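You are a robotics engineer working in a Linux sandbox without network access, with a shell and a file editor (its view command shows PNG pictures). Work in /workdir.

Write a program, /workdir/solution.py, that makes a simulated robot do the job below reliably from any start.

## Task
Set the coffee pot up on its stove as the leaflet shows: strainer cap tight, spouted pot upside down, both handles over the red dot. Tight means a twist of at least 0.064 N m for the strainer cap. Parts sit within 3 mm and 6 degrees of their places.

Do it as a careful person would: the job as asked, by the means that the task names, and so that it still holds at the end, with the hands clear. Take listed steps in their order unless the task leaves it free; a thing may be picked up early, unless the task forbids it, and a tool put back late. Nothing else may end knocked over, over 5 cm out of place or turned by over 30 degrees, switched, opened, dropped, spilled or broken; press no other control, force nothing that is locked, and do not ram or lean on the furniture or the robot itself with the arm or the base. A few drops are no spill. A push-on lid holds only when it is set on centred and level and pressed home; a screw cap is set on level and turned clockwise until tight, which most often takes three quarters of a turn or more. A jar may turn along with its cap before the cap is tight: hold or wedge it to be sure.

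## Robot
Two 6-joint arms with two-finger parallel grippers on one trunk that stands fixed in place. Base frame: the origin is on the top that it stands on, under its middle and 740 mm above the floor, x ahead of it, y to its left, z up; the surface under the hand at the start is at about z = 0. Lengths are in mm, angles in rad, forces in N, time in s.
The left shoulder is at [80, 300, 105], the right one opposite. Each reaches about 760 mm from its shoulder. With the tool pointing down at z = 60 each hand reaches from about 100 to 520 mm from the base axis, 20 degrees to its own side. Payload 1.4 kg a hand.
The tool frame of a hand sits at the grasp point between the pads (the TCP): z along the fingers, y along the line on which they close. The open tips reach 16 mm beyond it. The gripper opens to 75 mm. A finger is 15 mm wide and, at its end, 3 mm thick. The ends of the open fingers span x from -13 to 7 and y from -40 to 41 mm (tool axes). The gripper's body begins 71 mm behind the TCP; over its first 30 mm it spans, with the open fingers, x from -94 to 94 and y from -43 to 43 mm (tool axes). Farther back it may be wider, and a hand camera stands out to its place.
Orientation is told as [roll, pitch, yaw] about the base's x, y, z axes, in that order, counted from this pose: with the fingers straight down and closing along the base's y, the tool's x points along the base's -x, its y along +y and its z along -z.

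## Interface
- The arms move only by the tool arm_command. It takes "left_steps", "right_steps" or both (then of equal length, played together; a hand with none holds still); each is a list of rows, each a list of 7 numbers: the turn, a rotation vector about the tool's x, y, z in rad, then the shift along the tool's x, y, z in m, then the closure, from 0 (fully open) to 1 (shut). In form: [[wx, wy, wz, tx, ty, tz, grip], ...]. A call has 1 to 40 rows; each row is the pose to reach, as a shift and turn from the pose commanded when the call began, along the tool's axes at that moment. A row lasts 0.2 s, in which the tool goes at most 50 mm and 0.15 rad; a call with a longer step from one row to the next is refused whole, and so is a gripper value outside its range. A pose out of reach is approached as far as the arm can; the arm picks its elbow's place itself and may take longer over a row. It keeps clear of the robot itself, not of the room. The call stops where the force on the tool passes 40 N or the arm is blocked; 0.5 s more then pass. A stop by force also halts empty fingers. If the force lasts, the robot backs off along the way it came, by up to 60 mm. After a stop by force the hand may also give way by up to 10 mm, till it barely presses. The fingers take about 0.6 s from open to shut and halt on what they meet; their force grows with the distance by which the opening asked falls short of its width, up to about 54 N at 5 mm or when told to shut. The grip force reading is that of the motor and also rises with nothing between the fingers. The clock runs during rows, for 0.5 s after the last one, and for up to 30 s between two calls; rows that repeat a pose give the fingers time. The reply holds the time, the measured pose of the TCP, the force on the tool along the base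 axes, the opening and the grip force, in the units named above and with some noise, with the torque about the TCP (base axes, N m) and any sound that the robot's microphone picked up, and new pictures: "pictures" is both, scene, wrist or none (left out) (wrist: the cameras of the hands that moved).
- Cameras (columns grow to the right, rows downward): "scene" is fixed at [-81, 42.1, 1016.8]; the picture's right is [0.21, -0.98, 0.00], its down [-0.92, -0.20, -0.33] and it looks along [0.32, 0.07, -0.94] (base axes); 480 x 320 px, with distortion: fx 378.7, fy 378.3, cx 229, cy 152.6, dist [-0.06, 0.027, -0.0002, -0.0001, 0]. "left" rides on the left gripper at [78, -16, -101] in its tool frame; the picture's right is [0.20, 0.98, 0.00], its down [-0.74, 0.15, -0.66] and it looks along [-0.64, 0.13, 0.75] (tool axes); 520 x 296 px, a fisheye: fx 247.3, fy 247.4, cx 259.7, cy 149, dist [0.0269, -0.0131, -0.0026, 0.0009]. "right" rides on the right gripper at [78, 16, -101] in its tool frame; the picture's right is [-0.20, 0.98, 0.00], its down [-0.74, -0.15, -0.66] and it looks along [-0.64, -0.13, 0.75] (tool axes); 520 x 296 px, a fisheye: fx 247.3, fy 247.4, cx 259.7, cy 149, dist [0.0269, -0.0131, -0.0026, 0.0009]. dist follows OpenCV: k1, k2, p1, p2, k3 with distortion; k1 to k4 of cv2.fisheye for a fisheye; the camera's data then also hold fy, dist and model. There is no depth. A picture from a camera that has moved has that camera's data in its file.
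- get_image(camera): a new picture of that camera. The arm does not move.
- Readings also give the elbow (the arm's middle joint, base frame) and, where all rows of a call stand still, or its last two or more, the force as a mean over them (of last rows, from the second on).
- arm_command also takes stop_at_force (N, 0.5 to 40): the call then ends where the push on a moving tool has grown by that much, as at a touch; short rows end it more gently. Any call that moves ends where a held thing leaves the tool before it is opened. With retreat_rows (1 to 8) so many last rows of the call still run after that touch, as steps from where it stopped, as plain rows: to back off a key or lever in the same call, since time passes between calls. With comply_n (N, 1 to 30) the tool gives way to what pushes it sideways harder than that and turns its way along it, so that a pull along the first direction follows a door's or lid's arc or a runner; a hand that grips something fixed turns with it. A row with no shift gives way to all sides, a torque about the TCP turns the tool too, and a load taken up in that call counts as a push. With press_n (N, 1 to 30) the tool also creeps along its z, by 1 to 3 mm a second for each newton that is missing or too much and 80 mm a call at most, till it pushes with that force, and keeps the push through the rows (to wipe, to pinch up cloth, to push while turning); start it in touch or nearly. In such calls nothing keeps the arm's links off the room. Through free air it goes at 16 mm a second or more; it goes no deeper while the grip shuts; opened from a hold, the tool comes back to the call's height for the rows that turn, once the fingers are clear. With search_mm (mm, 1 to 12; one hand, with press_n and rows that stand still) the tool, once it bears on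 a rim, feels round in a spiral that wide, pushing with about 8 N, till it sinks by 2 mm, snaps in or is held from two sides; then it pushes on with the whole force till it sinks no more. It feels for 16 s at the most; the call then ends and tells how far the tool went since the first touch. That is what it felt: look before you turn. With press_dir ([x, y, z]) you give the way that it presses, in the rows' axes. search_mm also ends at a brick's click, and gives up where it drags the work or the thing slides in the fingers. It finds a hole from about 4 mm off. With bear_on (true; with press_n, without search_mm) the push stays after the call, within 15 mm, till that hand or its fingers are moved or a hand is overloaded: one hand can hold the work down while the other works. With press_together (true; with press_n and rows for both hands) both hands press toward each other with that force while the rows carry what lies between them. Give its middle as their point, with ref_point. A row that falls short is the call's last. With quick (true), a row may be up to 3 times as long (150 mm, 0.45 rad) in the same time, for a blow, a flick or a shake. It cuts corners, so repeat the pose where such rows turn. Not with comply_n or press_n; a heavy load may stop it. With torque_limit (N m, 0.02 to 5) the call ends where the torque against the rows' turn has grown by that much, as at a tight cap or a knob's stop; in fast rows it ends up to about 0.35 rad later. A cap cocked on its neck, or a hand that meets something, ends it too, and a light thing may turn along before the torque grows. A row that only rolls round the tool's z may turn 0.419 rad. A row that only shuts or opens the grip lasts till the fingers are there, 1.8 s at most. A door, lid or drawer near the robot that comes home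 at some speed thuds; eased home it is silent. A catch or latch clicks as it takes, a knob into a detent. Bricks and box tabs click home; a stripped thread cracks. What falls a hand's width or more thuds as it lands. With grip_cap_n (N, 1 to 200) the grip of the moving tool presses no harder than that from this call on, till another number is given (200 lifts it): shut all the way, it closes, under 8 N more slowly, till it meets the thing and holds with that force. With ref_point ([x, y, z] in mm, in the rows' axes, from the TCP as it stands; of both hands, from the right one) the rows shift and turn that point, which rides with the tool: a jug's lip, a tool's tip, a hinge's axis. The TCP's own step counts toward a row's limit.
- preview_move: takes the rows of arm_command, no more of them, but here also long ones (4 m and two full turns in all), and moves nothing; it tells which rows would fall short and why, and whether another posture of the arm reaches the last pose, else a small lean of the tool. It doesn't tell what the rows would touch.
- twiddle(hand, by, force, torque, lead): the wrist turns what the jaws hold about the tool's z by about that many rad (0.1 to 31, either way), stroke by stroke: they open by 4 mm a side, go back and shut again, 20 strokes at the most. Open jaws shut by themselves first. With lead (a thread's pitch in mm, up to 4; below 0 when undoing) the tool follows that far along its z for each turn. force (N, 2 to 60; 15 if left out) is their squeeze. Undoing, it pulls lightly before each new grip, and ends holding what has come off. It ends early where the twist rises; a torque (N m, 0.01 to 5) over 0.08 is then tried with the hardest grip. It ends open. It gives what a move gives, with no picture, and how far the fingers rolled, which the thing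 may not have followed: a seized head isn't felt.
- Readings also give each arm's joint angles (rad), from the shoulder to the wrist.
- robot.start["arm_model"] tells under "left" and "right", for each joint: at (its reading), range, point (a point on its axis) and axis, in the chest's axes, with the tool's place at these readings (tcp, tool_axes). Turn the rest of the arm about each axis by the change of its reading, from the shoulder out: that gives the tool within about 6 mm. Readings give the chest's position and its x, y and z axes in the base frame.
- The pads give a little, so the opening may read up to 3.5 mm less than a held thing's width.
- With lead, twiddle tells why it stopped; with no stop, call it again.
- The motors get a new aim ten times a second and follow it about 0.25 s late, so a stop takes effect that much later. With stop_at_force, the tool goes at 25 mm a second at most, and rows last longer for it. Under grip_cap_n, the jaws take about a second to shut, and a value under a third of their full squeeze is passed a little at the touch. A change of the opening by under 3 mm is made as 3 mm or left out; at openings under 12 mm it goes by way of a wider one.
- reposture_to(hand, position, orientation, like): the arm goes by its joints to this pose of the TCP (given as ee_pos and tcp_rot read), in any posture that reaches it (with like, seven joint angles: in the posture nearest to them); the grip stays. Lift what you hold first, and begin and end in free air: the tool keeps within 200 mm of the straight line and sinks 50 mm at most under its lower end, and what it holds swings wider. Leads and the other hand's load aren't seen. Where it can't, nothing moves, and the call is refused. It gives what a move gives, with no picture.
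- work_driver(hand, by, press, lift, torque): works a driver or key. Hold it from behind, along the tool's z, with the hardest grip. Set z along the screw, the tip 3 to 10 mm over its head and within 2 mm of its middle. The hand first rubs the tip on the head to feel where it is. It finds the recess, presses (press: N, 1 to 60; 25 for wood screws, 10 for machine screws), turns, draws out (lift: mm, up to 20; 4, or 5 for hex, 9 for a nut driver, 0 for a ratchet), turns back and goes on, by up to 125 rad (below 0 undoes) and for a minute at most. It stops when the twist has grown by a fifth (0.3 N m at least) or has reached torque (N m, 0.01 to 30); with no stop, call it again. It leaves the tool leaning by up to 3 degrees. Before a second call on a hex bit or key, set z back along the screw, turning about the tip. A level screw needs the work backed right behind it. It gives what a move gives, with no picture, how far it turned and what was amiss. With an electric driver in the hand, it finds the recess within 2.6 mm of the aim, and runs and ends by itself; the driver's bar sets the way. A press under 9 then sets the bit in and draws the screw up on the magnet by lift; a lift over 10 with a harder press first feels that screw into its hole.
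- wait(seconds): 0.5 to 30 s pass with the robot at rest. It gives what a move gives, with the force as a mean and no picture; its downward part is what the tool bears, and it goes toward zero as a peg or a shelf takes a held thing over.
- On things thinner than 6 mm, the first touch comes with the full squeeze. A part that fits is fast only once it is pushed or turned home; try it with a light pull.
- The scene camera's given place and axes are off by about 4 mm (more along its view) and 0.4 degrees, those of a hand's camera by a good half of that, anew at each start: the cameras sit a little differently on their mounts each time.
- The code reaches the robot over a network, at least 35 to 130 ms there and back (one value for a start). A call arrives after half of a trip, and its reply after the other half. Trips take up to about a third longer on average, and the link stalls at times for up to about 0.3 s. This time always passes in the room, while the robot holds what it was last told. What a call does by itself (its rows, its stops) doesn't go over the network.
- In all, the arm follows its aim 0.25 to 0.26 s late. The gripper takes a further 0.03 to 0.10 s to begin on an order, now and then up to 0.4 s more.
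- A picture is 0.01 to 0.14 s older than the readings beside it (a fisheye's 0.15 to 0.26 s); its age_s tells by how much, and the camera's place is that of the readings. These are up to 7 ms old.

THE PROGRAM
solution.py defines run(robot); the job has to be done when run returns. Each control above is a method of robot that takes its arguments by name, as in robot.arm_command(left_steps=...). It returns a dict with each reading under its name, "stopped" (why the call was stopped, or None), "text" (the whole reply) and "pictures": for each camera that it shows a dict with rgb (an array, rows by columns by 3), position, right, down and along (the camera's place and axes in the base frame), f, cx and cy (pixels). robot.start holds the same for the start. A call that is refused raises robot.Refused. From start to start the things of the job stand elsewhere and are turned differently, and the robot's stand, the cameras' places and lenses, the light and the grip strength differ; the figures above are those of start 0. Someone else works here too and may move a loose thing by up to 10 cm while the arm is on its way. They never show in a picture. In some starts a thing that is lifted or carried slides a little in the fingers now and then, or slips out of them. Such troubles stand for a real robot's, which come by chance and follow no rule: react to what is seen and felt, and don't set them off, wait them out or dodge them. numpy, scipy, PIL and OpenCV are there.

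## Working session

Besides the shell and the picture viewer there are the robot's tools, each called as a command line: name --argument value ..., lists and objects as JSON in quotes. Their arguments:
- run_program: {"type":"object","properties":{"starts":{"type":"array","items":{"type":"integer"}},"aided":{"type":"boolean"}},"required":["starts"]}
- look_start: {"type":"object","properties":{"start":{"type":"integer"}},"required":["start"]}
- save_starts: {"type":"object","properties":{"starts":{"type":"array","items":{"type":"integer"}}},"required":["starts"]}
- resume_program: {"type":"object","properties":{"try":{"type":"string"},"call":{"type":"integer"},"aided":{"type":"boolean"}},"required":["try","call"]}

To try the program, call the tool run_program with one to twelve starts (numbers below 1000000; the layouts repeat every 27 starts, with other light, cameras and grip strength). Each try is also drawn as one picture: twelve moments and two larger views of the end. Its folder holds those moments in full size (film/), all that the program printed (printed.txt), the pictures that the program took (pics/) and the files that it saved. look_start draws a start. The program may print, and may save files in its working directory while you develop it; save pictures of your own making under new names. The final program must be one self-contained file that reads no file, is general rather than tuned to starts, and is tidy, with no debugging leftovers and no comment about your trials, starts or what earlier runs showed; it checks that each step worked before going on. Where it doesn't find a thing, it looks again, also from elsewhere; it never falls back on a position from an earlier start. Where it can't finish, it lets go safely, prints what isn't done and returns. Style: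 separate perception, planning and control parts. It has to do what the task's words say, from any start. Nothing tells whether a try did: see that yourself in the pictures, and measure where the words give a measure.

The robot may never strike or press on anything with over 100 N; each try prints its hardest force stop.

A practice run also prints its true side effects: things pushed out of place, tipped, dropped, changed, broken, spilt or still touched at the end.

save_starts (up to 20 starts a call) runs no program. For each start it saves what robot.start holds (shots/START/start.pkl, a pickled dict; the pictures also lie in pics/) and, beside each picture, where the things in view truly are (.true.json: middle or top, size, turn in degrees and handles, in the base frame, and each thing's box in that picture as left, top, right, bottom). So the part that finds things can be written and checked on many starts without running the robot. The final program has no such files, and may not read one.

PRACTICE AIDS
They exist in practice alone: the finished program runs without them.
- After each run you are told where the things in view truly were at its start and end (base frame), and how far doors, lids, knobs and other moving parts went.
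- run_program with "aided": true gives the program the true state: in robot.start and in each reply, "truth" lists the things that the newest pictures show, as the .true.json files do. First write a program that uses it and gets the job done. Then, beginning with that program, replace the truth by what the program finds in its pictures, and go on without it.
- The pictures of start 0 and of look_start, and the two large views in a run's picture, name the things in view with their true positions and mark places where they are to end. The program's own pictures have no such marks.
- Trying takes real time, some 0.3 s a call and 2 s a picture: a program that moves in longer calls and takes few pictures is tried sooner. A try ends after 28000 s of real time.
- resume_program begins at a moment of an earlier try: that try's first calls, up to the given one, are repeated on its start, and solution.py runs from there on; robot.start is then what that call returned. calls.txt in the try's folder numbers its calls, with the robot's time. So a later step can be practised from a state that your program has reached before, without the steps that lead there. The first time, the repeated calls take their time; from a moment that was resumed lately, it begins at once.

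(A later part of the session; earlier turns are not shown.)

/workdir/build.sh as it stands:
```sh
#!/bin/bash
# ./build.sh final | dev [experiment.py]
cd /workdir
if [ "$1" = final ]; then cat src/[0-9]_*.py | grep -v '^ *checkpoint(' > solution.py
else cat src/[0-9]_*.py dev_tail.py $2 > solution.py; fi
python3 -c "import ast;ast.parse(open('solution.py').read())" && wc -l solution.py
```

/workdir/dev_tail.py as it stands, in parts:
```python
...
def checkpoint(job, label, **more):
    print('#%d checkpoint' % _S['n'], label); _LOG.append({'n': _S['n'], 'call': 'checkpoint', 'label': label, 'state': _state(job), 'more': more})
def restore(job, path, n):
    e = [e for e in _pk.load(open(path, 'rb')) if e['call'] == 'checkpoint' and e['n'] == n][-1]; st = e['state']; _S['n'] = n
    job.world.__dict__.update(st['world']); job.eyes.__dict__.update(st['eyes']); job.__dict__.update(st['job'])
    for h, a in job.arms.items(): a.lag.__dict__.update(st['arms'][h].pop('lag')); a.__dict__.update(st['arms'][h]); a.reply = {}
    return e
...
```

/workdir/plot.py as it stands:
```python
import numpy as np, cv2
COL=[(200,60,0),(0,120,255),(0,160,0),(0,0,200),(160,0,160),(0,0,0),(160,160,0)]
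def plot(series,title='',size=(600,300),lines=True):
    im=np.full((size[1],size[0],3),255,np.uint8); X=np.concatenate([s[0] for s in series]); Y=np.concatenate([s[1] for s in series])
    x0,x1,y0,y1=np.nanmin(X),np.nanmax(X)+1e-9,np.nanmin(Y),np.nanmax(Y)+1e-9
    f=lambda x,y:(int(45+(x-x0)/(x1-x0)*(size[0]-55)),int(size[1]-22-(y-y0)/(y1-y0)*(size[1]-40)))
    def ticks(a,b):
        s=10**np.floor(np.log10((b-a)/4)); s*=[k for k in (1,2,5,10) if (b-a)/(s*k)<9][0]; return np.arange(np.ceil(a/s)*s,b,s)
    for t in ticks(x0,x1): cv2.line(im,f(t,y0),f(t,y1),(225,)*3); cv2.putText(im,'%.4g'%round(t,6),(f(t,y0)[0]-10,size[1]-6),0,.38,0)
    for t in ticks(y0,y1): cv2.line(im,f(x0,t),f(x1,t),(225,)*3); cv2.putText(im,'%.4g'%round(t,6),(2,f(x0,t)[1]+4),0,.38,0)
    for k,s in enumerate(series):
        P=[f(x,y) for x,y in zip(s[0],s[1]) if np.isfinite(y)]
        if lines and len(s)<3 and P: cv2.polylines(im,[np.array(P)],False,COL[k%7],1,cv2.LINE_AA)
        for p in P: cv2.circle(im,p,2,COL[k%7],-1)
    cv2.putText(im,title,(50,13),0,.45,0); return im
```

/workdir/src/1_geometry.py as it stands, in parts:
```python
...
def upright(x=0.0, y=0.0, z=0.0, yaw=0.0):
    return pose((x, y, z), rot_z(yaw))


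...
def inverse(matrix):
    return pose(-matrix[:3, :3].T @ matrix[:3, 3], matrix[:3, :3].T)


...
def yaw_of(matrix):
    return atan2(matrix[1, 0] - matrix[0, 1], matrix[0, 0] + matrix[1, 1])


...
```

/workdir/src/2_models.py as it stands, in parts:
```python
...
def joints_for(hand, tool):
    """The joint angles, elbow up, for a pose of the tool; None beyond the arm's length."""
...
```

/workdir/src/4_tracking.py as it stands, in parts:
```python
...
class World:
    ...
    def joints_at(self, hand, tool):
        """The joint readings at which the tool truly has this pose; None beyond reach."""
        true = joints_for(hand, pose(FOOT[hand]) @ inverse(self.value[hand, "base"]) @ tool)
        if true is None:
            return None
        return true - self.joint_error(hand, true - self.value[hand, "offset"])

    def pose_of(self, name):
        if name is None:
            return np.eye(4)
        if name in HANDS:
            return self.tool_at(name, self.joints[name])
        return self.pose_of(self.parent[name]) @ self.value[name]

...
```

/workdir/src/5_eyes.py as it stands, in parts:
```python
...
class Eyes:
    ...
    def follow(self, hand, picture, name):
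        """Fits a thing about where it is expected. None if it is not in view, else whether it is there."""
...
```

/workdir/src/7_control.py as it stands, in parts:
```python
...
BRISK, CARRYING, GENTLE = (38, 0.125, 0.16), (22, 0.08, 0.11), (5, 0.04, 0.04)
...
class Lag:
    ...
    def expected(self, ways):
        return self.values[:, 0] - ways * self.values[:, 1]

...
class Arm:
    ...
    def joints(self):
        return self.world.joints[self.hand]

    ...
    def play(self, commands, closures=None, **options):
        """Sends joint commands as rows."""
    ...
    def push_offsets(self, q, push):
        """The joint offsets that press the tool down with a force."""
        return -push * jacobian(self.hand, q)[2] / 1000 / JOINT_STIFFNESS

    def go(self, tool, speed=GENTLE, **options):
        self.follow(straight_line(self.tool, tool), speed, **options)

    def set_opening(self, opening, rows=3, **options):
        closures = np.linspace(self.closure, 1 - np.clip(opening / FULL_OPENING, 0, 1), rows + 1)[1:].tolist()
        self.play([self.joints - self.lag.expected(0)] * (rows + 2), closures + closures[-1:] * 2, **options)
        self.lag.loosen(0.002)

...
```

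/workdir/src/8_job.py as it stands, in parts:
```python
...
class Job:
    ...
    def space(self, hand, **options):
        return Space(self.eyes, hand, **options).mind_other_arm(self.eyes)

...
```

run_program --starts '[1]' --aided true

```text
start 1: the program ran to its end; ended at 147 s after 58 calls; force stops 0; side effects: none; picture: runs/013_start1/film.png
truly, at the start (base frame, mm): spirit stove middle [143.0, 92.0, 34.0], turned 98.0 degrees; brass burner middle [341.0, -121.0, 12.0], turned -50.0 degrees; water boiler middle [291.0, 65.0, 30.0], turned 70.0 degrees; coffee basket middle [266.0, 242.0, 34.0], turned 114.0 degrees; spouted pot middle [171.0, -64.0, 30.0], turned 165.0 degrees; strainer cap middle [442.0, 293.0, 6.0], turned -19.0 degrees; leaflet middle [612.0, 154.0, 133.0], turned -87.0 degrees
truly, at the end (base frame, mm): spirit stove middle [143.0, 92.0, 34.0], turned 98.0 degrees; brass burner middle [341.0, -121.0, 12.0], turned -50.0 degrees; water boiler middle [291.0, 65.0, 30.0], turned 70.0 degrees; coffee basket middle [266.0, 242.0, 34.0], turned 114.0 degrees; spouted pot middle [171.0, -64.0, 30.0], turned 165.0 degrees; strainer cap middle [442.0, 293.0, 6.0], turned -19.0 degrees; leaflet middle [612.0, 154.0, 133.0], turned -87.0 degrees
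. -42. -29. 130.  -4.   5.] [-3.2, 1.7, 17.1] [0.17, 0.12, 0.03]
2 [  6. -51. -54.  66.   5.  25.] [-0.4, 1.4, 19.0] [0.2, 0.13, -0.07]
3 [  6. -61. -45.  62.  14.  -2.] [-0.8, 1.5, 20.4] [0.19, 0.12, 0.05]
4 [  6. -44. -23.  45.  69.   9.] [-3.1, -0.9, 10.7] [-0.07, -0.06, 0.03]
5 [ 11. -37. -43.  68.  33.  -3.] [0.7, 2.5, 14.3] [0.0, 0.15, 0.08]
6 [  9. -66. -41.  80.  58.  24.] [-2.6, 2.2, 20.8] [0.0, 0.01, -0.02]
7 [  2. -43. -40.  35.  42.   2.] [-1.2, -1.5, 13.3] [0.12, 0.0, -0.01]
8 [  6. -51. -36.  88.  49. -14.] [-4.0, 0.7, 16.7] [-0.01, 0.0, 0.1]
9 [ -2. -47. -36.  92.  29. -10.] [-0.1, -0.4, 17.1] [0.17, 0.18, 0.06]
10 [  2. -63. -44.  67.  23.  15.] [-2.1, 0.5, 19.2] [0.22, -0.01, -0.07]
11 [  5. -26. -45.  17.   9.  17.] [1.3, 2.1, 10.7] [0.02, 0.01, -0.11]
12 [ 11. -40. -50.  54.  -8.  -6.] [0.0, 3.7, 15.9] [0.04, 0.07, 0.03]
13 [  8. -31. -35. 102.  -1.   0.] [-0.7, 2.1, 15.2] [0.09, 0.14, 0.09]
14 [  0. -31. -23.  98.  62.  15.] [-2.3, 0.2, 12.3] [-0.07, 0.07, -0.01]
15 [ -0. -44. -47.  78. -15.  -0.] [-0.3, 1.5, 16.4] [0.17, 0.13, 0.0]
16 [  9. -71. -44. 106.  12.   7.] [-4.4, 3.7, 22.2] [0.11, -0.01, 0.05]
17 [ -3. -36. -48.  47.  31.  -1.] [2.0, 1.3, 15.7] [0.1, 0.14, -0.01]
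18 [  7. -64. -44.  94.  34.  12.] [-5.0, 3.4, 22.1] [0.09, 0.01, 0.0]
19 [  0. -48. -41.  84.  39.  14.] [-0.4, 2.0, 18.4] [0.04, 0.14, -0.09]
20 [ -7. -52. -37. 109.  45.  -1.] [-1.1, -1.6, 19.4] [0.2, 0.13, 0.03]
21 [  8. -34. -26.  37.  10.   8.] [2.2, 3.3, 12.6] [0.03, 0.12, -0.09]
22 [  2. -36. -10.  73.  30.  13.] [-4.9, 1.7, 11.4] [-0.03, -0.05, -0.04]
23 [  6. -51. -31. 106.   0.  -0.] [-2.3, 3.2, 17.3] [0.08, 0.12, 0.01]
24 [  9. -52. -38.  62.  44.  -0.] [0.5, 0.8, 18.5] [0.04, 0.09, 0.02]
time_s: 147.1
left_ee_pos: [395.8, 295.2, 124.7]
left_tcp_rot: [-0.009, 0.023, 0.002]
left_wrist_force: [0.5, -0.2, 1.1]
left_wrist_torque: [-0.01, -0.03, 0.01]
left_gripper_width: 74.9
left_gripper_force: 0.1
left_joint angles: [0.009, 0.447, 0.0, 1.283, 1.435, 1.562, 0.01]
left_elbow: [193.9, 299.1, 342.9]
right_ee_pos: [327.7, -302.6, 36.0]
right_tcp_rot: [0.002, 0.017, 0.995]
right_wrist_force: [-0.4, 0.3, -1.6]
right_wrist_torque: [-0.08, -0.06, -0.04]
right_gripper_width: 20.3
right_gripper_force: 0.1
right_joint angles: [0.124, 0.157, 0.0, 2.019, 0.977, 1.583, -0.871]
right_elbow: [121.1, -292.1, 366.1]
right joints allow a turn about the tool's z of: [3.142, -1.047]
chest position: [0.0, 0.2, 105.0]
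chest axes: [[1.0, 0.0, 0.0], [0.0, 1.0, 0.0], [0.0, 0.0, 1.0]]
```

```bash
cd /workdir && ls runs; python3 t_k.py 13; head -30 runs/013_start1/printed.txt
```

```text
002_start1
004_start0
005_start26
006_start26
007_start26
010_start1
011_start1
012_start1
013_start1
0 [44.453  0.107] res 0.297 sd 0.37 lag sd 0.005
1 [71.996 -0.553] res 0.48 sd 1.413 lag sd 0.0185
2 [68.906 -0.328] res 0.495 sd 1.176 lag sd 0.0155
3 [11.179 -0.083] res 0.373 sd 0.519 lag sd 0.0323
4 [7.247 0.054] res 0.156 sd 0.225 lag sd 0.0224
5 [6.522 0.015] res 0.06 sd 0.091 lag sd 0.0105
0 [  5. -47. -46.  62.   8.  -2.] [0.8, 0.8, 17.1] [-0.25, -0.11, 0.02]
1 [ -1. -56. -34.  99.  10.   6.] [-3.0, -0.9, 18.3] [-0.15, -0.21, -0.06]
2 [ 18. -42. -28.  86.   1.  15.] [-1.7, 1.8, 12.9] [-0.21, -0.09, -0.07]
3 [ -0. -57. -42.  37.   3.  -4.] [-1.1, 0.0, 15.5] [-0.09, -0.22, 0.03]
4 [ -1. -45. -35.  93.   3.   2.] [0.0, 0.4, 15.6] [-0.13, -0.04, -0.01]
5 [ 10. -43. -38.  54. -10.  -1.] [1.7, 2.0, 13.5] [-0.2, -0.03, 0.05]
6 [  4. -45. -50.  31.  19. -17.] [0.9, -0.9, 14.2] [-0.21, -0.11, 0.14]
7 [ -5. -54. -46.  75. -28. -10.] [-2.0, 0.2, 16.9] [-0.09, -0.14, 0.01]
8 [ -4. -61. -45.  96.   5.  15.] [-0.1, -0.4, 19.9] [-0.2, -0.05, -0.11]
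9 [  3. -55. -41.  47.   4.  18.] [1.9, 1.6, 17.7] [-0.25, -0.06, -0.04]
10 [ -0. -46. -45.  63. -27.   6.] [1.2, 1.0, 16.7] [-0.06, -0.05, 0.02]
11 [ -3. -70. -39. 111.  -3.  -4.] [-4.0, -0.6, 20.8] [-0.15, -0.19, -0.01]
12 [  1. -48. -51.  87.  12. -11.] [0.4, 0.3, 19.0] [-0.18, -0.03, 0.02]
13 [  3. -71. -42.  84.  -2.  21.] [-2.8, 1.5, 20.6] [-0.28, -0.23, -0.09]
14 [  8. -54. -47.  34.  10.  -7.] [1.2, -0.2, 16.7] [-0.2, -0.12, 0.05]
15 [  3. -64. -38.  86. -11.   9.] [-2.8, 0.5, 18.4] [-0.17, -0.2, 0.02]
16 [  2. -41. -23.  96. -13.  10.] [-0.8, -0.3, 13.6] [-0.11, 0.05, -0.04]
17 [  3. -46. -37.  82.  11.  18.] [-0.4, -0.2, 16.4] [-0.15, -0.09, -0.1]
18 [ 10. -50. -35.  65. -14.  22.] [-4.0, 3.6, 14.8] [-0.2, -0.17, -0.06]
19 [ -1. -48. -45.  36. -22.  -2.] [2.6, 0.9, 15.3] [-0.09, -0.12, 0.02]
20 [ -1. -60. -38.  99.  -5.  26.] [-3.3, 1.6, 20.1] [-0.15, -0.13, -0.11]
21 [  9. -52. -31.  89.  10.   1.] [-3.3, 0.7, 17.0] [-0.26, -0.13, 0.0]
22 [  0. -63. -39.  40. -32.  -3.] [-0.6, 1.9, 19.0] [-0.09, -0.16, 0.02]
23 [ 13. -61. -45.  56. -20.  14.] [-1.8, 3.2, 18.2] [-0.23, -0.23, -0.02]
24 [ -3. -42. -19.  68.   5.  -5.] [-3.9, -1.0, 12.8] [-0.08, -0.15, 0.01]
0 [  1. -44. -36.  90.   1.  27.] [-0.9, 0.4, 15.6] [0.17, 0.05, -0.07]
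1 [ -1. -42. -29. 130.  -4.   5.] [-3.2, 1.7, 17.1] [0.17, 0.12, 0.03]
2 [  6. -51. -54.  66.   5.  25.] [-0.4, 1.4, 19.0] [0.2, 0.13, -0.07]
3 [  6. -61. -45.  62.  14.  -2.] [-0.8, 1.5, 20.4] [0.19, 0.12, 0.05]
4 [  6. -44. -23.  45.  69.   9.] [-3.1, -0.9, 10.7] [-0.07, -0.06, 0.03]
```

View /workdir/v/a.png

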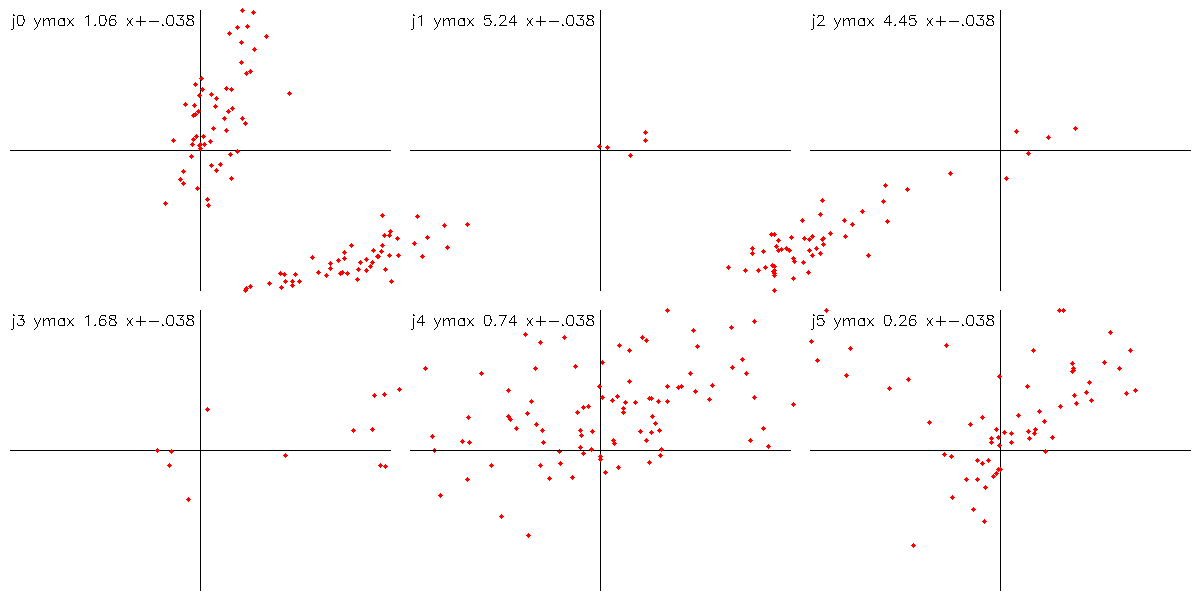

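```bash
cd /workdir && cat > e4.py <<'E'

def experiment(robot):
    global _VERBOSE; _VERBOSE = False
    job = Job(robot); e = restore(job, '/workdir/runs/012_start1/log.pkl', 105)
    hand = 'left'; arm, w = job.arms[hand], job.world
    def T(): return _S['truth']
    def show(tag):
        t = T(); r = [x for x in _LOG if 'reply' in x][-1]['reply']
        lag = arm.joints - joints_for(hand, arm.commanded)
        print(tag, 'cap', t['cap'][:4], 'bas', t['basket'][[0,1,3]], 'rel %d' % ((t['cap'][3] - t['basket'][3]) % 360), 'boi', t['boiler'][[0,1,3,4]].round(), 'F', r['left_wrist_force'], 'Mz', r['left_wrist_torque'][2], 'lag', (lag * 1000).round(), 'z%.1f' % w.pose_of('cap')[2, 3])
    def tool_at(xy, z, yaw): return upright(xy[0], xy[1], z, yaw) @ inverse(w.value['cap'])
    arm.set_opening(41, 1, pictures='wrist'); show('start')
    for push in (15, 15, 15, 15):
        xy = w.pose_of('cap')[:2, 3] - (T()['cap'][:2] - (144.5, 71)); z = w.pose_of('cap')[2, 3]; yaw = yaw_of(w.pose_of('cap'))
        arm.set_opening(62, 3, pictures='wrist'); show('open')
        tools = []
        while job.space(hand).joints(tool_at(xy, z, yaw + 0.1), .3) is not None and len(tools) < 26: yaw += .1; tools.append(tool_at(xy, z, yaw))
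        arm.follow(tools, BRISK); arm.go(tools[-1])
        arm.set_opening(41, 4, pictures='wrist'); show('shut')
        for k in range(8):
            qs = [w.joints_at(hand, tool_at(xy, z, yaw - a)) for a in np.linspace(0, .3, 7)]; yaw -= .3
            cmds = [b - arm.lag.expected(np.sign(b - a)) + arm.push_offsets(b, push * (1 if k else min(1, (i + 1) / 3))) for i, (a, b) in enumerate(zip(qs, qs[1:]))]
            arm.play(cmds + cmds[-1:] * 4, pictures='wrist'); show('turn %d' % k)
        arm.play(list(np.linspace(cmds[-1], arm.joints - arm.lag.expected(0), 4)), pictures='wrist'); show('relaxed')
    checkpoint(job, 'turned')
E
./build.sh dev e4.py
```

```text
1597 solution.py
```

resume_program --try "012_start1" --call 105 --aided true

```text
start 1: the program ran to its end; ended at 282 s after 2 calls; force stops 0; side effects: none; picture: runs/014_start1/film.png
truly, at the start (base frame, mm): spirit stove middle [143.0, 92.0, 34.0], turned 98.0 degrees; brass burner middle [341.0, -121.0, 12.0], turned -50.0 degrees; water boiler middle [291.0, 65.0, 30.0], turned 70.0 degrees; coffee basket middle [266.0, 242.0, 34.0], turned 114.0 degrees; spouted pot middle [171.0, -64.0, 30.0], turned 165.0 degrees; strainer cap middle [442.0, 293.0, 6.0], turned -19.0 degrees; leaflet middle [612.0, 154.0, 133.0], turned -87.0 degrees
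truly, at the end (base frame, mm): spirit stove middle [143.0, 92.0, 34.0], turned 98.0 degrees; brass burner middle [146.0, 72.0, 28.0], turned 34.0 degrees; water boiler middle [145.0, 100.0, 86.0], turned 92.0 degrees; coffee basket middle [146.0, 70.0, 100.0], turned 26.0 degrees; spouted pot middle [171.0, -64.0, 30.0], turned 165.0 degrees; strainer cap middle [146.0, 70.0, 135.0], turned -176.0 degrees
start cap [ 144.   69.  129. -176.] bas [145.  69.  26.] rel 158 boi [145.  70.  92.   1.] F [-1.0, 1.1, -1.0] Mz 0.03 lag [ 0.  6. -2. -1. -2. -0.] z128.8
open cap [ 146.   70.  129. -176.] bas [146.  70.  26.] rel 158 boi [146.  70.  92.   0.] F [-0.1, 1.7, -1.8] Mz -0.01 lag [-1.  5. -0. -2. -1. -2.] z128.9
Traceback (most recent call last):
  File "solution.py", line 1570, in run
    try: (globals().get('experiment') or _run0)(_Robot(robot))
         ~~~~~~~~~~~~~~~~~~~~~~~~~~~~~~~~~~~~~~^^^^^^^^^^^^^^^
  File "solution.py", line 1590, in experiment
    arm.follow(tools, BRISK); arm.go(tools[-1])
    ~~~~~~~~~~^^^^^^^^^^^^^^
  File "solution.py", line 1563, in _follow
    q = s.world.joints_at(s.hand, tools[-1]); r = _follow0(s, tools, *a, **k)
                                  ~~~~~^^^^
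IndexError: list index out of range
```

```bash
cd /workdir && cat runs/014_start1/printed.txt
```

```text
start cap [ 144.   69.  129. -176.] bas [145.  69.  26.] rel 158 boi [145.  70.  92.   1.] F [-1.0, 1.1, -1.0] Mz 0.03 lag [ 0.  6. -2. -1. -2. -0.] z128.8
open cap [ 146.   70.  129. -176.] bas [146.  70.  26.] rel 158 boi [146.  70.  92.   0.] F [-0.1, 1.7, -1.8] Mz -0.01 lag [-1.  5. -0. -2. -1. -2.] z128.9
Traceback (most recent call last):
  File "solution.py", line 1570, in run
    try: (globals().get('experiment') or _run0)(_Robot(robot))
         ~~~~~~~~~~~~~~~~~~~~~~~~~~~~~~~~~~~~~~^^^^^^^^^^^^^^^
  File "solution.py", line 1590, in experiment
    arm.follow(tools, BRISK); arm.go(tools[-1])
    ~~~~~~~~~~^^^^^^^^^^^^^^
  File "solution.py", line 1563, in _follow
    q = s.world.joints_at(s.hand, tools[-1]); r = _follow0(s, tools, *a, **k)
                                  ~~~~~^^^^
IndexError: list index out of range
```

```bash
cd /workdir && sed -i 's/yaw + 0.1), .3) is not None/yaw + 0.1), .03) is not None/' e4.py && ./build.sh dev e4.py
```

```text
1597 solution.py
```

resume_program --try "012_start1" --call 105 --aided true

```text
start 1: the program ran to its end; ended at 414 s after 53 calls; force stops 0; side effects: pot cap is still touched; picture: runs/015_start1/film.png
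truly, at the start (base frame, mm): spirit stove middle [143.0, 92.0, 34.0], turned 98.0 degrees; brass burner middle [341.0, -121.0, 12.0], turned -50.0 degrees; water boiler middle [291.0, 65.0, 30.0], turned 70.0 degrees; coffee basket middle [266.0, 242.0, 34.0], turned 114.0 degrees; spouted pot middle [171.0, -64.0, 30.0], turned 165.0 degrees; strainer cap middle [442.0, 293.0, 6.0], turned -19.0 degrees; leaflet middle [612.0, 154.0, 133.0], turned -87.0 degrees
truly, at the end (base frame, mm): spirit stove middle [143.0, 92.0, 34.0], turned 98.0 degrees; brass burner middle [146.0, 71.0, 28.0], turned 34.0 degrees; water boiler middle [147.0, 101.0, 86.0], turned 89.0 degrees; coffee basket middle [147.0, 71.0, 100.0], turned 23.0 degrees; spouted pot middle [171.0, -64.0, 30.0], turned 165.0 degrees; strainer cap middle [147.0, 71.0, 131.0], turned -6.0 degrees
bas [146.  72.  23.] rel 161 boi [146.  71.  89.   0.] F [-1.9, 1.0, 9.9] Mz 0.06 lag [  2. -39. -41. -56.  13.   6.] z124.1
turn 5 cap [146.  72. 126. 166.] bas [146.  72.  23.] rel 143 boi [146.  71.  89.   0.] F [-1.3, 0.9, 10.2] Mz 0.04 lag [  3. -43. -35. -57.   8.   7.] z123.6
turn 6 cap [146.  72. 126. 149.] bas [146.  72.  23.] rel 126 boi [146.  71.  89.   0.] F [-1.2, 0.4, 10.6] Mz 0.04 lag [  5. -46. -31. -51.   5.  10.] z123.6
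turn 7 cap [146.  71. 125. 131.] bas [146.  71.  23.] rel 108 boi [146.  71.  89.   0.] F [-2.4, 1.5, 10.2] Mz 0.04 lag [  4. -42. -31. -34.  -3.   0.] z123.5
relaxed cap [147.  71. 126. 131.] bas [146.  71.  23.] rel 108 boi [146.  71.  89.   0.] F [-1.0, 1.7, -0.5] Mz 0.02 lag [-5.  4. -1. -1. -7. -6.] z124.7
open cap [146.  71. 126. 131.] bas [146.  71.  23.] rel 108 boi [146.  71.  89.   0.] F [0.7, 1.1, -1.9] Mz 0.01 lag [ 1.  3.  4. -4. -0. -3.] z125.0
shut cap [146.  71. 126. 131.] bas [146.  71.  23.] rel 108 boi [146.  71.  89.   0.] F [-0.3, 0.7, -0.3] Mz 0.0 lag [ 1. -0.  5. -4.  1.  0.] z124.8
turn 0 cap [146.  72. 125. 114.] bas [146.  72.  23.] rel 91 boi [146.  71.  89.   0.] F [-0.8, -0.3, 14.5] Mz 0.0 lag [  6. -37. -44.   0.  27.   6.] z123.8
turn 1 cap [146.  71. 125.  97.] bas [146.  71.  23.] rel 74 boi [146.  71.  89.   0.] F [-1.1, -1.5, 13.3] Mz 0.03 lag [  6. -36. -46. -16.  26.   9.] z123.6
turn 2 cap [146.  71. 125.  81.] bas [146.  71.  23.] rel 58 boi [146.  71.  89.   0.] F [-1.0, -1.4, 13.7] Mz 0.05 lag [  9. -33. -50. -28.  29.  15.] z123.4
turn 3 cap [146.  71. 125.  63.] bas [146.  71.  23.] rel 40 boi [146.  71.  89.   0.] F [-0.8, -1.4, 14.4] Mz 0.06 lag [  6. -31. -53. -36.  19.  12.] z123.2
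turn 4 cap [146.  71. 125.  47.] bas [146.  71.  23.] rel 24 boi [146.  71.  89.   0.] F [-0.4, 0.1, 13.9] Mz 0.07 lag [  7. -31. -53. -40.  17.  18.] z123.1
turn 5 cap [147.  71. 125.  29.] bas [147.  71.  23.] rel 6 boi [146.  71.  89.   0.] F [-1.4, 1.6, 12.2] Mz 0.07 lag [  3. -41. -39. -55.   4.   4.] z122.8
turn 6 cap [146.  71. 125.  12.] bas [146.  71.  22.] rel 350 boi [146.  71.  89.   0.] F [-2.3, 2.4, 11.6] Mz 0.04 lag [  8. -37. -41. -44.   7.  11.] z122.6
turn 7 cap [147.  71. 124.  -6.] bas [147.  71.  22.] rel 332 boi [146.  71.  89.   0.] F [-2.1, 0.4, 10.7] Mz 0.03 lag [  4. -37. -38. -34.  -4.   4.] z122.4
relaxed cap [147.  71. 124.  -6.] bas [147.  71.  23.] rel 331 boi [146.  71.  89.   0.] F [-1.0, 0.6, 1.0] Mz 0.02 lag [-0. -2.  2. -2. -6. -2.] z123.6
#158 checkpoint turned
```

```bash
cd /workdir && cat runs/015_start1/printed.txt
```

```text
start cap [ 144.   69.  129. -176.] bas [145.  69.  26.] rel 158 boi [145.  70.  92.   1.] F [-1.1, 1.2, -1.0] Mz 0.03 lag [ 0.  6. -2. -1. -2. -0.] z128.8
open cap [ 146.   70.  129. -176.] bas [146.  70.  26.] rel 158 boi [146.  70.  92.   0.] F [-0.4, 1.8, -1.9] Mz 0.01 lag [-3.  5. -0. -1. -2. -2.] z128.9
shut cap [ 146.   70.  129. -176.] bas [146.  70.  26.] rel 158 boi [146.  70.  92.   0.] F [-0.8, -0.5, 1.1] Mz -0.02 lag [-2.  3. -1. -1. -3. -2.] z128.8
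turn 0 cap [146.  70. 129. 167.] bas [146.  70.  26.] rel 141 boi [146.  70.  92.   0.] F [-1.8, -1.1, 14.8] Mz 0.06 lag [  4. -35. -49. -30.  26.   2.] z127.1
turn 1 cap [146.  70. 129. 150.] bas [146.  70.  26.] rel 124 boi [146.  70.  91.   0.] F [-1.4, -0.5, 15.9] Mz 0.06 lag [  4. -32. -53. -37.  22.  10.] z127.1
turn 2 cap [146.  70. 128. 133.] bas [146.  70.  26.] rel 107 boi [146.  70.  91.   0.] F [-0.9, -0.9, 13.9] Mz 0.06 lag [  4. -33. -52. -45.  18.  10.] z126.8
turn 3 cap [146.  70. 128. 115.] bas [146.  70.  26.] rel 89 boi [146.  70.  91.   0.] F [-1.2, 1.4, 12.5] Mz 0.04 lag [  4. -39. -44. -56.  11.   4.] z126.7
turn 4 cap [146.  70. 128.  98.] bas [146.  70.  26.] rel 72 boi [146.  70.  91.   0.] F [-1.0, 1.5, 11.1] Mz 0.06 lag [  6. -42. -40. -53.   8.   9.] z126.4
turn 5 cap [146.  70. 128.  81.] bas [146.  70.  26.] rel 55 boi [146.  70.  91.   0.] F [-2.3, 1.8, 11.4] Mz 0.02 lag [  6. -41. -39. -40.   2.   6.] z126.4
turn 6 cap [146.  70. 128.  63.] bas [146.  70.  26.] rel 37 boi [146.  70.  91.   0.] F [-1.9, 1.2, 10.6] Mz 0.04 lag [  5. -46. -32. -31.  -3.   5.] z126.4
turn 7 cap [146.  69. 128.  46.] bas [146.  69.  26.] rel 20 boi [146.  70.  91.   1.] F [-2.0, 1.8, 10.9] Mz 0.05 lag [  7. -39. -36. -12.  -5.  11.] z126.4
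relaxed cap [146.  69. 128.  46.] bas [146.  69.  26.] rel 20 boi [146.  70.  91.   1.] F [0.7, 1.1, 1.0] Mz -0.01 lag [ 0.  2. -3. -1. -8. -1.] z127.2
open cap [146.  69. 128.  46.] bas [146.  69.  26.] rel 20 boi [146.  70.  91.   0.] F [1.1, 0.0, -0.3] Mz -0.03 lag [ 0.  5. -1.  0. -4. -4.] z126.8
shut cap [146.  71. 128.  46.] bas [146.  71.  26.] rel 20 boi [146.  71.  91.   0.] F [-0.8, 0.7, 0.1] Mz 0.01 lag [ 1. -1.  7. -5. -2. -1.] z126.3
turn 0 cap [146.  72. 128.  29.] bas [146.  71.  25.] rel 4 boi [146.  71.  91.   0.] F [-2.4, -1.3, 12.5] Mz 0.06 lag [  5. -34. -45. -16.  20.   4.] z125.6
turn 1 cap [146.  71. 127.  12.] bas [146.  71.  25.] rel 347 boi [146.  71.  91.   0.] F [-2.6, -1.1, 13.1] Mz 0.05 lag [  8. -29. -49. -27.  23.   8.] z125.2
turn 2 cap [146.  71. 127.  -5.] bas [146.  71.  25.] rel 330 boi [146.  71.  91.   0.] F [-0.9, 0.1, 13.2] Mz 0.06 lag [ 12. -37. -43. -42.  22.  11.] z125.1
turn 3 cap [146.  71. 127. -22.] bas [146.  71.  25.] rel 313 boi [147.  71.  91.   0.] F [-1.1, 0.5, 12.6] Mz 0.08 lag [  8. -33. -45. -45.  11.   4.] z124.5
turn 4 cap [146.  71. 127. -39.] bas [146.  71.  25.] rel 296 boi [147.  71.  91.   0.] F [-2.8, 1.1, 10.8] Mz 0.04 lag [  9. -42. -33. -55.   8.   8.] z124.5
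turn 5 cap [146.  71. 127. -57.] bas [146.  71.  24.] rel 279 boi [146.  70.  90.   1.] F [-2.6, 2.3, 10.3] Mz 0.07 lag [  7. -35. -38. -45.   0.   6.] z124.7
turn 6 cap [146.  71. 127. -73.] bas [146.  71.  24.] rel 263 boi [146.  71.  90.   1.] F [-2.8, -0.1, 10.5] Mz 0.03 lag [  9. -42. -30. -39.  -0.  16.] z124.5
turn 7 cap [147.  71. 126. -91.] bas [147.  71.  24.] rel 245 boi [147.  71.  90.   1.] F [-2.2, 2.1, 9.0] Mz -0.03 lag [  6. -37. -31. -18. -10.   6.] z124.5
relaxed cap [147.  71. 127. -91.] bas [147.  71.  24.] rel 245 boi [147.  71.  90.   1.] F [0.4, -0.9, 2.5] Mz -0.05 lag [ 4. -3.  7. -5. -5. -1.] z125.4
open cap [146.  71. 127. -91.] bas [146.  71.  24.] rel 245 boi [146.  71.  90.   0.] F [0.0, 0.5, -1.3] Mz -0.03 lag [ 2.  1.  6. -3. -0. -1.] z125.5
shut cap [146.  72. 127. -91.] bas [146.  72.  24.] rel 245 boi [146.  71.  90.   0.] F [-0.6, 1.5, -0.2] Mz 0.02 lag [-4.  2.  4. -5. -1. -4.] z125.5
turn 0 cap [ 146.   72.  127. -108.] bas [146.  72.  23.] rel 229 boi [146.  71.  90.   0.] F [-0.6, -0.5, 13.5] Mz 0.05 lag [  4. -26. -53.   4.  31.   7.] z124.6
turn 1 cap [ 146.   72.  126. -125.] bas [146.  72.  23.] rel 212 boi [146.  71.  90.   0.] F [0.2, -0.6, 15.2] Mz 0.02 lag [  4. -33. -49. -18.  29.  12.] z124.6
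turn 2 cap [ 146.   72.  126. -141.] bas [146.  72.  23.] rel 196 boi [146.  71.  90.   0.] F [-1.0, -0.6, 14.0] Mz 0.07 lag [  7. -28. -54. -29.  31.  17.] z124.2
turn 3 cap [ 146.   71.  126. -159.] bas [146.  72.  23.] rel 178 boi [146.  71.  89.   0.] F [-0.9, -0.2, 13.7] Mz 0.05 lag [  7. -33. -51. -41.  24.   9.] z124.1
turn 4 cap [ 146.   72.  126. -176.] bas [146.  72.  23.] rel 161 boi [146.  71.  89.   0.] F [-1.9, 1.0, 9.9] Mz 0.06 lag [  2. -39. -41. -56.  13.   6.] z124.1
turn 5 cap [146.  72. 126. 166.] bas [146.  72.  23.] rel 143 boi [146.  71.  89.   0.] F [-1.3, 0.9, 10.2] Mz 0.04 lag [  3. -43. -35. -57.   8.   7.] z123.6
turn 6 cap [146.  72. 126. 149.] bas [146.  72.  23.] rel 126 boi [146.  71.  89.   0.] F [-1.2, 0.4, 10.6] Mz 0.04 lag [  5. -46. -31. -51.   5.  10.] z123.6
turn 7 cap [146.  71. 125. 131.] bas [146.  71.  23.] rel 108 boi [146.  71.  89.   0.] F [-2.4, 1.5, 10.2] Mz 0.04 lag [  4. -42. -31. -34.  -3.   0.] z123.5
relaxed cap [147.  71. 126. 131.] bas [146.  71.  23.] rel 108 boi [146.  71.  89.   0.] F [-1.0, 1.7, -0.5] Mz 0.02 lag [-5.  4. -1. -1. -7. -6.] z124.7
open cap [146.  71. 126. 131.] bas [146.  71.  23.] rel 108 boi [146.  71.  89.   0.] F [0.7, 1.1, -1.9] Mz 0.01 lag [ 1.  3.  4. -4. -0. -3.] z125.0
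shut cap [146.  71. 126. 131.] bas [146.  71.  23.] rel 108 boi [146.  71.  89.   0.] F [-0.3, 0.7, -0.3] Mz 0.0 lag [ 1. -0.  5. -4.  1.  0.] z124.8
turn 0 cap [146.  72. 125. 114.] bas [146.  72.  23.] rel 91 boi [146.  71.  89.   0.] F [-0.8, -0.3, 14.5] Mz 0.0 lag [  6. -37. -44.   0.  27.   6.] z123.8
turn 1 cap [146.  71. 125.  97.] bas [146.  71.  23.] rel 74 boi [146.  71.  89.   0.] F [-1.1, -1.5, 13.3] Mz 0.03 lag [  6. -36. -46. -16.  26.   9.] z123.6
turn 2 cap [146.  71. 125.  81.] bas [146.  71.  23.] rel 58 boi [146.  71.  89.   0.] F [-1.0, -1.4, 13.7] Mz 0.05 lag [  9. -33. -50. -28.  29.  15.] z123.4
turn 3 cap [146.  71. 125.  63.] bas [146.  71.  23.] rel 40 boi [146.  71.  89.   0.] F [-0.8, -1.4, 14.4] Mz 0.06 lag [  6. -31. -53. -36.  19.  12.] z123.2
turn 4 cap [146.  71. 125.  47.] bas [146.  71.  23.] rel 24 boi [146.  71.  89.   0.] F [-0.4, 0.1, 13.9] Mz 0.07 lag [  7. -31. -53. -40.  17.  18.] z123.1
turn 5 cap [147.  71. 125.  29.] bas [147.  71.  23.] rel 6 boi [146.  71.  89.   0.] F [-1.4, 1.6, 12.2] Mz 0.07 lag [  3. -41. -39. -55.   4.   4.] z122.8
turn 6 cap [146.  71. 125.  12.] bas [146.  71.  22.] rel 350 boi [146.  71.  89.   0.] F [-2.3, 2.4, 11.6] Mz 0.04 lag [  8. -37. -41. -44.   7.  11.] z122.6
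turn 7 cap [147.  71. 124.  -6.] bas [147.  71.  22.] rel 332 boi [146.  71.  89.   0.] F [-2.1, 0.4, 10.7] Mz 0.03 lag [  4. -37. -38. -34.  -4.   4.] z122.4
relaxed cap [147.  71. 124.  -6.] bas [147.  71.  23.] rel 331 boi [146.  71.  89.   0.] F [-1.0, 0.6, 1.0] Mz 0.02 lag [-0. -2.  2. -2. -6. -2.] z123.6
#158 checkpoint turned
```

```bash
cd /workdir && sed -i "s#012_start1/log.pkl', 105#015_start1/log.pkl', 158#" e4.py && ./build.sh dev e4.py
```

```text
1597 solution.py
```

resume_program --try "015_start1" --call 158 --aided true

```text
start 1: the program ran to its end; ended at 547 s after 53 calls; force stops 0; side effects: pot basket is still touched; pot cap is still touched; picture: runs/016_start1/film.png
truly, at the start (base frame, mm): spirit stove middle [143.0, 92.0, 34.0], turned 98.0 degrees; brass burner middle [341.0, -121.0, 12.0], turned -50.0 degrees; water boiler middle [291.0, 65.0, 30.0], turned 70.0 degrees; coffee basket middle [266.0, 242.0, 34.0], turned 114.0 degrees; spouted pot middle [171.0, -64.0, 30.0], turned 165.0 degrees; strainer cap middle [442.0, 293.0, 6.0], turned -19.0 degrees; leaflet middle [612.0, 154.0, 133.0], turned -87.0 degrees
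truly, at the end (base frame, mm): spirit stove middle [143.0, 92.0, 34.0], turned 98.0 degrees; brass burner middle [146.0, 71.0, 28.0], turned 34.0 degrees; water boiler middle [176.0, 75.0, 86.0], turned 6.0 degrees; coffee basket middle [146.0, 73.0, 100.0], turned -119.0 degrees; spouted pot middle [171.0, -64.0, 30.0], turned 165.0 degrees; strainer cap middle [147.0, 73.0, 131.0], turned 170.0 degrees
.  71.  20.   0.] F [-1.3, 0.5, 12.6] Mz 0.15 lag [  6. -30. -50. -42.  19.  21.] z121.3
turn 5 cap [147.  71. 124. -19.] bas [147.  71.  52.] rel 289 boi [147.  71.  20.   0.] F [-0.7, 2.0, 11.0] Mz 0.13 lag [  3. -38. -43. -52.   9.  16.] z121.4
turn 6 cap [147.  70. 124. -36.] bas [147.  70.  35.] rel 289 boi [147.  71.  19.   0.] F [-1.6, 1.2, 11.3] Mz 0.15 lag [  7. -38. -41. -49.   9.  24.] z121.3
turn 7 cap [147.  71. 124. -53.] bas [147.  71.  18.] rel 289 boi [146.  71.  18.   0.] F [-2.0, 1.3, 11.5] Mz 0.1 lag [  6. -38. -40. -36.   7.  27.] z121.2
relaxed cap [147.  71. 124. -53.] bas [147.  71.  18.] rel 289 boi [146.  71.  18.   0.] F [0.7, -0.5, 2.4] Mz -0.01 lag [ 3. -3.  2. -1. -8. -2.] z122.3
open cap [147.  71. 124. -53.] bas [147.  71.  18.] rel 289 boi [146.  71.  18.   0.] F [0.2, -1.4, 0.4] Mz 0.01 lag [-1.  2.  1.  1. -1.  0.] z122.3
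shut cap [147.  71. 124. -53.] bas [147.  71.  18.] rel 289 boi [146.  71.  18.   0.] F [0.0, 1.2, 0.3] Mz 0.02 lag [ 0. -2.  7. -5. -0. -2.] z121.2
turn 0 cap [145.  73. 124. -70.] bas [145.  73.   1.] rel 289 boi [146.  72.  14.   0.] F [-1.7, -2.5, 13.6] Mz 0.14 lag [  6. -32. -43.   6.  19.  10.] z120.4
turn 1 cap [146.  73. 124. -87.] bas [145.  73. -16.] rel 289 boi [146.  73.  12.   0.] F [-2.1, -1.8, 13.3] Mz 0.11 lag [  3. -31. -47.  -7.  16.  15.] z120.5
turn 2 cap [ 145.   73.  124. -104.] bas [145.  73. -33.] rel 289 boi [146.  72.  11.   0.] F [-2.2, -0.6, 11.6] Mz 0.11 lag [  9. -32. -47. -20.  21.  18.] z120.2
turn 3 cap [ 145.   73.  124. -121.] bas [145.  73. -50.] rel 289 boi [145.  72.  10.   0.] F [-2.2, -1.6, 12.6] Mz 0.11 lag [  6. -34. -49. -31.  17.  20.] z120.6
turn 4 cap [ 146.   73.  124. -138.] bas [145.  73. -67.] rel 289 boi [145.  73.   8.   0.] F [-2.1, -0.9, 14.1] Mz 0.12 lag [  4. -34. -49. -36.  11.  18.] z120.4
turn 5 cap [ 146.   73.  124. -155.] bas [146.  73. -85.] rel 290 boi [145.  72.   7.   0.] F [-1.4, 1.6, 10.7] Mz 0.15 lag [  8. -39. -41. -49.  13.  20.] z120.1
turn 6 cap [ 146.   73.  124. -172.] bas [ 146.   73. -102.] rel 290 boi [145.  72.   7.   0.] F [-2.8, 2.0, 11.2] Mz 0.14 lag [  9. -45. -35. -48.   9.  23.] z120.2
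turn 7 cap [147.  73. 124. 170.] bas [ 146.   73. -119.] rel 289 boi [146.  72.   6.   1.] F [-2.1, 1.6, 10.5] Mz 0.08 lag [  2. -42. -35. -38.  -3.  14.] z120.4
relaxed cap [147.  73. 124. 170.] bas [ 146.   73. -119.] rel 289 boi [146.  72.   6.   1.] F [1.7, 1.0, 0.4] Mz -0.06 lag [ 3. -2.  3. -2. -3.  2.] z121.7
#211 checkpoint turned
```

```bash
cd /workdir && cat runs/016_start1/printed.txt
```

```text
start cap [147.  71. 124.  -6.] bas [147.  71.  23.] rel 331 boi [146.  71.  89.   0.] F [-1.0, 0.9, 0.4] Mz -0.02 lag [ 4.  0.  4. -3.  1.  1.] z123.8
open cap [147.  71. 124.  -6.] bas [147.  71.  23.] rel 331 boi [146.  71.  89.   0.] F [0.8, -0.8, 0.9] Mz -0.05 lag [ 2. -0.  5. -2.  1.  0.] z123.9
shut cap [146.  72. 124.  -6.] bas [146.  72.  22.] rel 332 boi [146.  71.  89.   0.] F [-0.9, 1.5, -0.2] Mz 0.03 lag [ 2.  2.  3. -1.  2. -1.] z124.6
turn 0 cap [146.  72. 124. -23.] bas [146.  72.  22.] rel 315 boi [146.  71.  89.   0.] F [-0.1, -0.8, 15.0] Mz 0.03 lag [  6. -36. -47.   3.  29.   8.] z123.7
turn 1 cap [146.  73. 124. -40.] bas [146.  73.  19.] rel 301 boi [146.  72.  86.   0.] F [-1.7, -0.8, 14.4] Mz 0.05 lag [  7. -37. -49. -12.  27.   6.] z123.7
turn 2 cap [145.  73. 124. -57.] bas [145.  73.  14.] rel 289 boi [145.  72.  84.   0.] F [-2.3, -0.9, 15.1] Mz 0.1 lag [  6. -36. -50. -24.  24.  15.] z123.1
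turn 3 cap [146.  73. 124. -74.] bas [146.  73.  -3.] rel 289 boi [146.  72.  82.   0.] F [-3.0, -0.5, 13.2] Mz 0.17 lag [  1. -36. -52. -33.  16.  12.] z123.5
turn 4 cap [146.  72. 124. -91.] bas [146.  72. -20.] rel 289 boi [146.  72.  79.   0.] F [-1.9, -1.8, 15.0] Mz 0.15 lag [  6. -37. -49. -44.  20.  21.] z123.0
turn 5 cap [ 147.   71.  124. -107.] bas [147.  71. -37.] rel 290 boi [147.  71.  74.   0.] F [-1.7, 2.4, 11.6] Mz 0.15 lag [  5. -42. -41. -62.  13.  23.] z123.0
turn 6 cap [ 147.   70.  124. -125.] bas [147.  70. -54.] rel 289 boi [146.  71.  73.   0.] F [-1.1, 1.3, 11.6] Mz 0.16 lag [  8. -43. -40. -57.  10.  27.] z123.1
turn 7 cap [ 147.   71.  124. -142.] bas [147.  71. -72.] rel 290 boi [147.  71.  72.   0.] F [-2.6, 1.3, 12.0] Mz 0.15 lag [  0. -40. -40. -38.  -4.  14.] z123.0
relaxed cap [ 147.   71.  124. -143.] bas [147.  71. -72.] rel 289 boi [147.  71.  72.   0.] F [1.5, -2.0, 1.4] Mz -0.04 lag [ 2. -1.  2. -3. -4. -3.] z124.1
open cap [ 147.   71.  124. -143.] bas [147.  71. -72.] rel 289 boi [147.  71.  72.   0.] F [-0.6, -0.2, -0.2] Mz 0.0 lag [-2.  3.  3. -2. -2. -3.] z124.2
shut cap [ 147.   72.  124. -143.] bas [147.  72. -72.] rel 289 boi [147.  71.  72.   0.] F [0.7, 1.3, 0.1] Mz 0.0 lag [-1.  2.  1. -2.  2. -4.] z124.3
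turn 0 cap [ 145.   73.  124. -159.] bas [145.  73. -88.] rel 289 boi [145.  72.  67.   0.] F [-2.0, -1.7, 15.3] Mz 0.12 lag [  5. -36. -48.   7.  21.  14.] z123.3
turn 1 cap [ 145.   73.  124. -176.] bas [ 145.   73. -105.] rel 289 boi [145.  73.  66.   0.] F [-2.2, -1.9, 15.3] Mz 0.12 lag [  7. -34. -49.  -9.  25.  19.] z122.8
turn 2 cap [145.  73. 124. 167.] bas [ 145.   73. -122.] rel 289 boi [145.  72.  65.   0.] F [-0.9, -1.6, 14.1] Mz 0.16 lag [  6. -36. -50. -23.  23.  20.] z122.8
turn 3 cap [146.  72. 124. 150.] bas [ 146.   72. -139.] rel 289 boi [146.  72.  59.   0.] F [-0.7, 0.7, 15.1] Mz 0.15 lag [  5. -33. -53. -36.  25.  23.] z122.8
turn 4 cap [147.  72. 124. 133.] bas [ 147.   72. -157.] rel 290 boi [146.  71.  56.   0.] F [-1.9, -0.4, 12.7] Mz 0.16 lag [  2. -36. -50. -47.  15.  17.] z122.8
turn 5 cap [147.  71. 124. 116.] bas [ 147.   71. -173.] rel 289 boi [147.  71.  51.   0.] F [-1.2, 2.0, 11.1] Mz 0.13 lag [  5. -42. -41. -62.  14.  24.] z122.6
turn 6 cap [147.  70. 124.  98.] bas [147.  70. 169.] rel 289 boi [146.  71.  40.   0.] F [-2.1, 0.8, 11.0] Mz 0.14 lag [  3. -41. -40. -57.   3.  20.] z122.5
turn 7 cap [147.  71. 124.  81.] bas [147.  71. 152.] rel 289 boi [147.  71.  37.   0.] F [-0.8, 3.0, 9.9] Mz 0.12 lag [  9. -39. -42. -40.   4.  24.] z122.7
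relaxed cap [147.  71. 124.  81.] bas [147.  71. 152.] rel 289 boi [147.  71.  37.   0.] F [0.0, 1.2, 0.0] Mz -0.02 lag [-1. -2.  2. -4. -4. -5.] z123.7
open cap [147.  71. 124.  81.] bas [147.  71. 152.] rel 289 boi [147.  71.  37.   0.] F [0.8, 0.2, 0.6] Mz 0.01 lag [-1.  1.  2. -2.  1. -3.] z123.7
shut cap [147.  72. 124.  81.] bas [147.  72. 152.] rel 289 boi [147.  71.  37.   0.] F [-0.9, 0.7, 0.1] Mz -0.05 lag [ 0.  1.  2. -1.  1.  1.] z122.8
turn 0 cap [146.  72. 124.  65.] bas [146.  72. 136.] rel 289 boi [146.  72.  32.   0.] F [-1.6, -1.4, 13.5] Mz 0.15 lag [  4. -32. -46.   8.  19.  14.] z122.1
turn 1 cap [146.  73. 124.  48.] bas [146.  73. 119.] rel 289 boi [145.  72.  30.   0.] F [-2.2, -1.6, 13.7] Mz 0.14 lag [  7. -37. -44. -11.  24.  21.] z121.9
turn 2 cap [147.  71. 124.  32.] bas [147.  71. 103.] rel 289 boi [147.  71.  21.   0.] F [-0.7, -0.9, 13.8] Mz 0.13 lag [  9. -33. -48. -27.  30.  29.] z121.8
turn 3 cap [147.  71. 124.  15.] bas [147.  71.  86.] rel 289 boi [147.  71.  21.   0.] F [-0.5, -1.2, 14.1] Mz 0.13 lag [  4. -34. -49. -39.  23.  22.] z121.8
turn 4 cap [147.  71. 124.  -2.] bas [147.  71.  69.] rel 289 boi [147.  71.  20.   0.] F [-1.3, 0.5, 12.6] Mz 0.15 lag [  6. -30. -50. -42.  19.  21.] z121.3
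turn 5 cap [147.  71. 124. -19.] bas [147.  71.  52.] rel 289 boi [147.  71.  20.   0.] F [-0.7, 2.0, 11.0] Mz 0.13 lag [  3. -38. -43. -52.   9.  16.] z121.4
turn 6 cap [147.  70. 124. -36.] bas [147.  70.  35.] rel 289 boi [147.  71.  19.   0.] F [-1.6, 1.2, 11.3] Mz 0.15 lag [  7. -38. -41. -49.   9.  24.] z121.3
turn 7 cap [147.  71. 124. -53.] bas [147.  71.  18.] rel 289 boi [146.  71.  18.   0.] F [-2.0, 1.3, 11.5] Mz 0.1 lag [  6. -38. -40. -36.   7.  27.] z121.2
relaxed cap [147.  71. 124. -53.] bas [147.  71.  18.] rel 289 boi [146.  71.  18.   0.] F [0.7, -0.5, 2.4] Mz -0.01 lag [ 3. -3.  2. -1. -8. -2.] z122.3
open cap [147.  71. 124. -53.] bas [147.  71.  18.] rel 289 boi [146.  71.  18.   0.] F [0.2, -1.4, 0.4] Mz 0.01 lag [-1.  2.  1.  1. -1.  0.] z122.3
shut cap [147.  71. 124. -53.] bas [147.  71.  18.] rel 289 boi [146.  71.  18.   0.] F [0.0, 1.2, 0.3] Mz 0.02 lag [ 0. -2.  7. -5. -0. -2.] z121.2
turn 0 cap [145.  73. 124. -70.] bas [145.  73.   1.] rel 289 boi [146.  72.  14.   0.] F [-1.7, -2.5, 13.6] Mz 0.14 lag [  6. -32. -43.   6.  19.  10.] z120.4
turn 1 cap [146.  73. 124. -87.] bas [145.  73. -16.] rel 289 boi [146.  73.  12.   0.] F [-2.1, -1.8, 13.3] Mz 0.11 lag [  3. -31. -47.  -7.  16.  15.] z120.5
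turn 2 cap [ 145.   73.  124. -104.] bas [145.  73. -33.] rel 289 boi [146.  72.  11.   0.] F [-2.2, -0.6, 11.6] Mz 0.11 lag [  9. -32. -47. -20.  21.  18.] z120.2
turn 3 cap [ 145.   73.  124. -121.] bas [145.  73. -50.] rel 289 boi [145.  72.  10.   0.] F [-2.2, -1.6, 12.6] Mz 0.11 lag [  6. -34. -49. -31.  17.  20.] z120.6
turn 4 cap [ 146.   73.  124. -138.] bas [145.  73. -67.] rel 289 boi [145.  73.   8.   0.] F [-2.1, -0.9, 14.1] Mz 0.12 lag [  4. -34. -49. -36.  11.  18.] z120.4
turn 5 cap [ 146.   73.  124. -155.] bas [146.  73. -85.] rel 290 boi [145.  72.   7.   0.] F [-1.4, 1.6, 10.7] Mz 0.15 lag [  8. -39. -41. -49.  13.  20.] z120.1
turn 6 cap [ 146.   73.  124. -172.] bas [ 146.   73. -102.] rel 290 boi [145.  72.   7.   0.] F [-2.8, 2.0, 11.2] Mz 0.14 lag [  9. -45. -35. -48.   9.  23.] z120.2
turn 7 cap [147.  73. 124. 170.] bas [ 146.   73. -119.] rel 289 boi [146.  72.   6.   1.] F [-2.1, 1.6, 10.5] Mz 0.08 lag [  2. -42. -35. -38.  -3.  14.] z120.4
relaxed cap [147.  73. 124. 170.] bas [ 146.   73. -119.] rel 289 boi [146.  72.   6.   1.] F [1.7, 1.0, 0.4] Mz -0.06 lag [ 3. -2.  3. -2. -3.  2.] z121.7
#211 checkpoint turned
```

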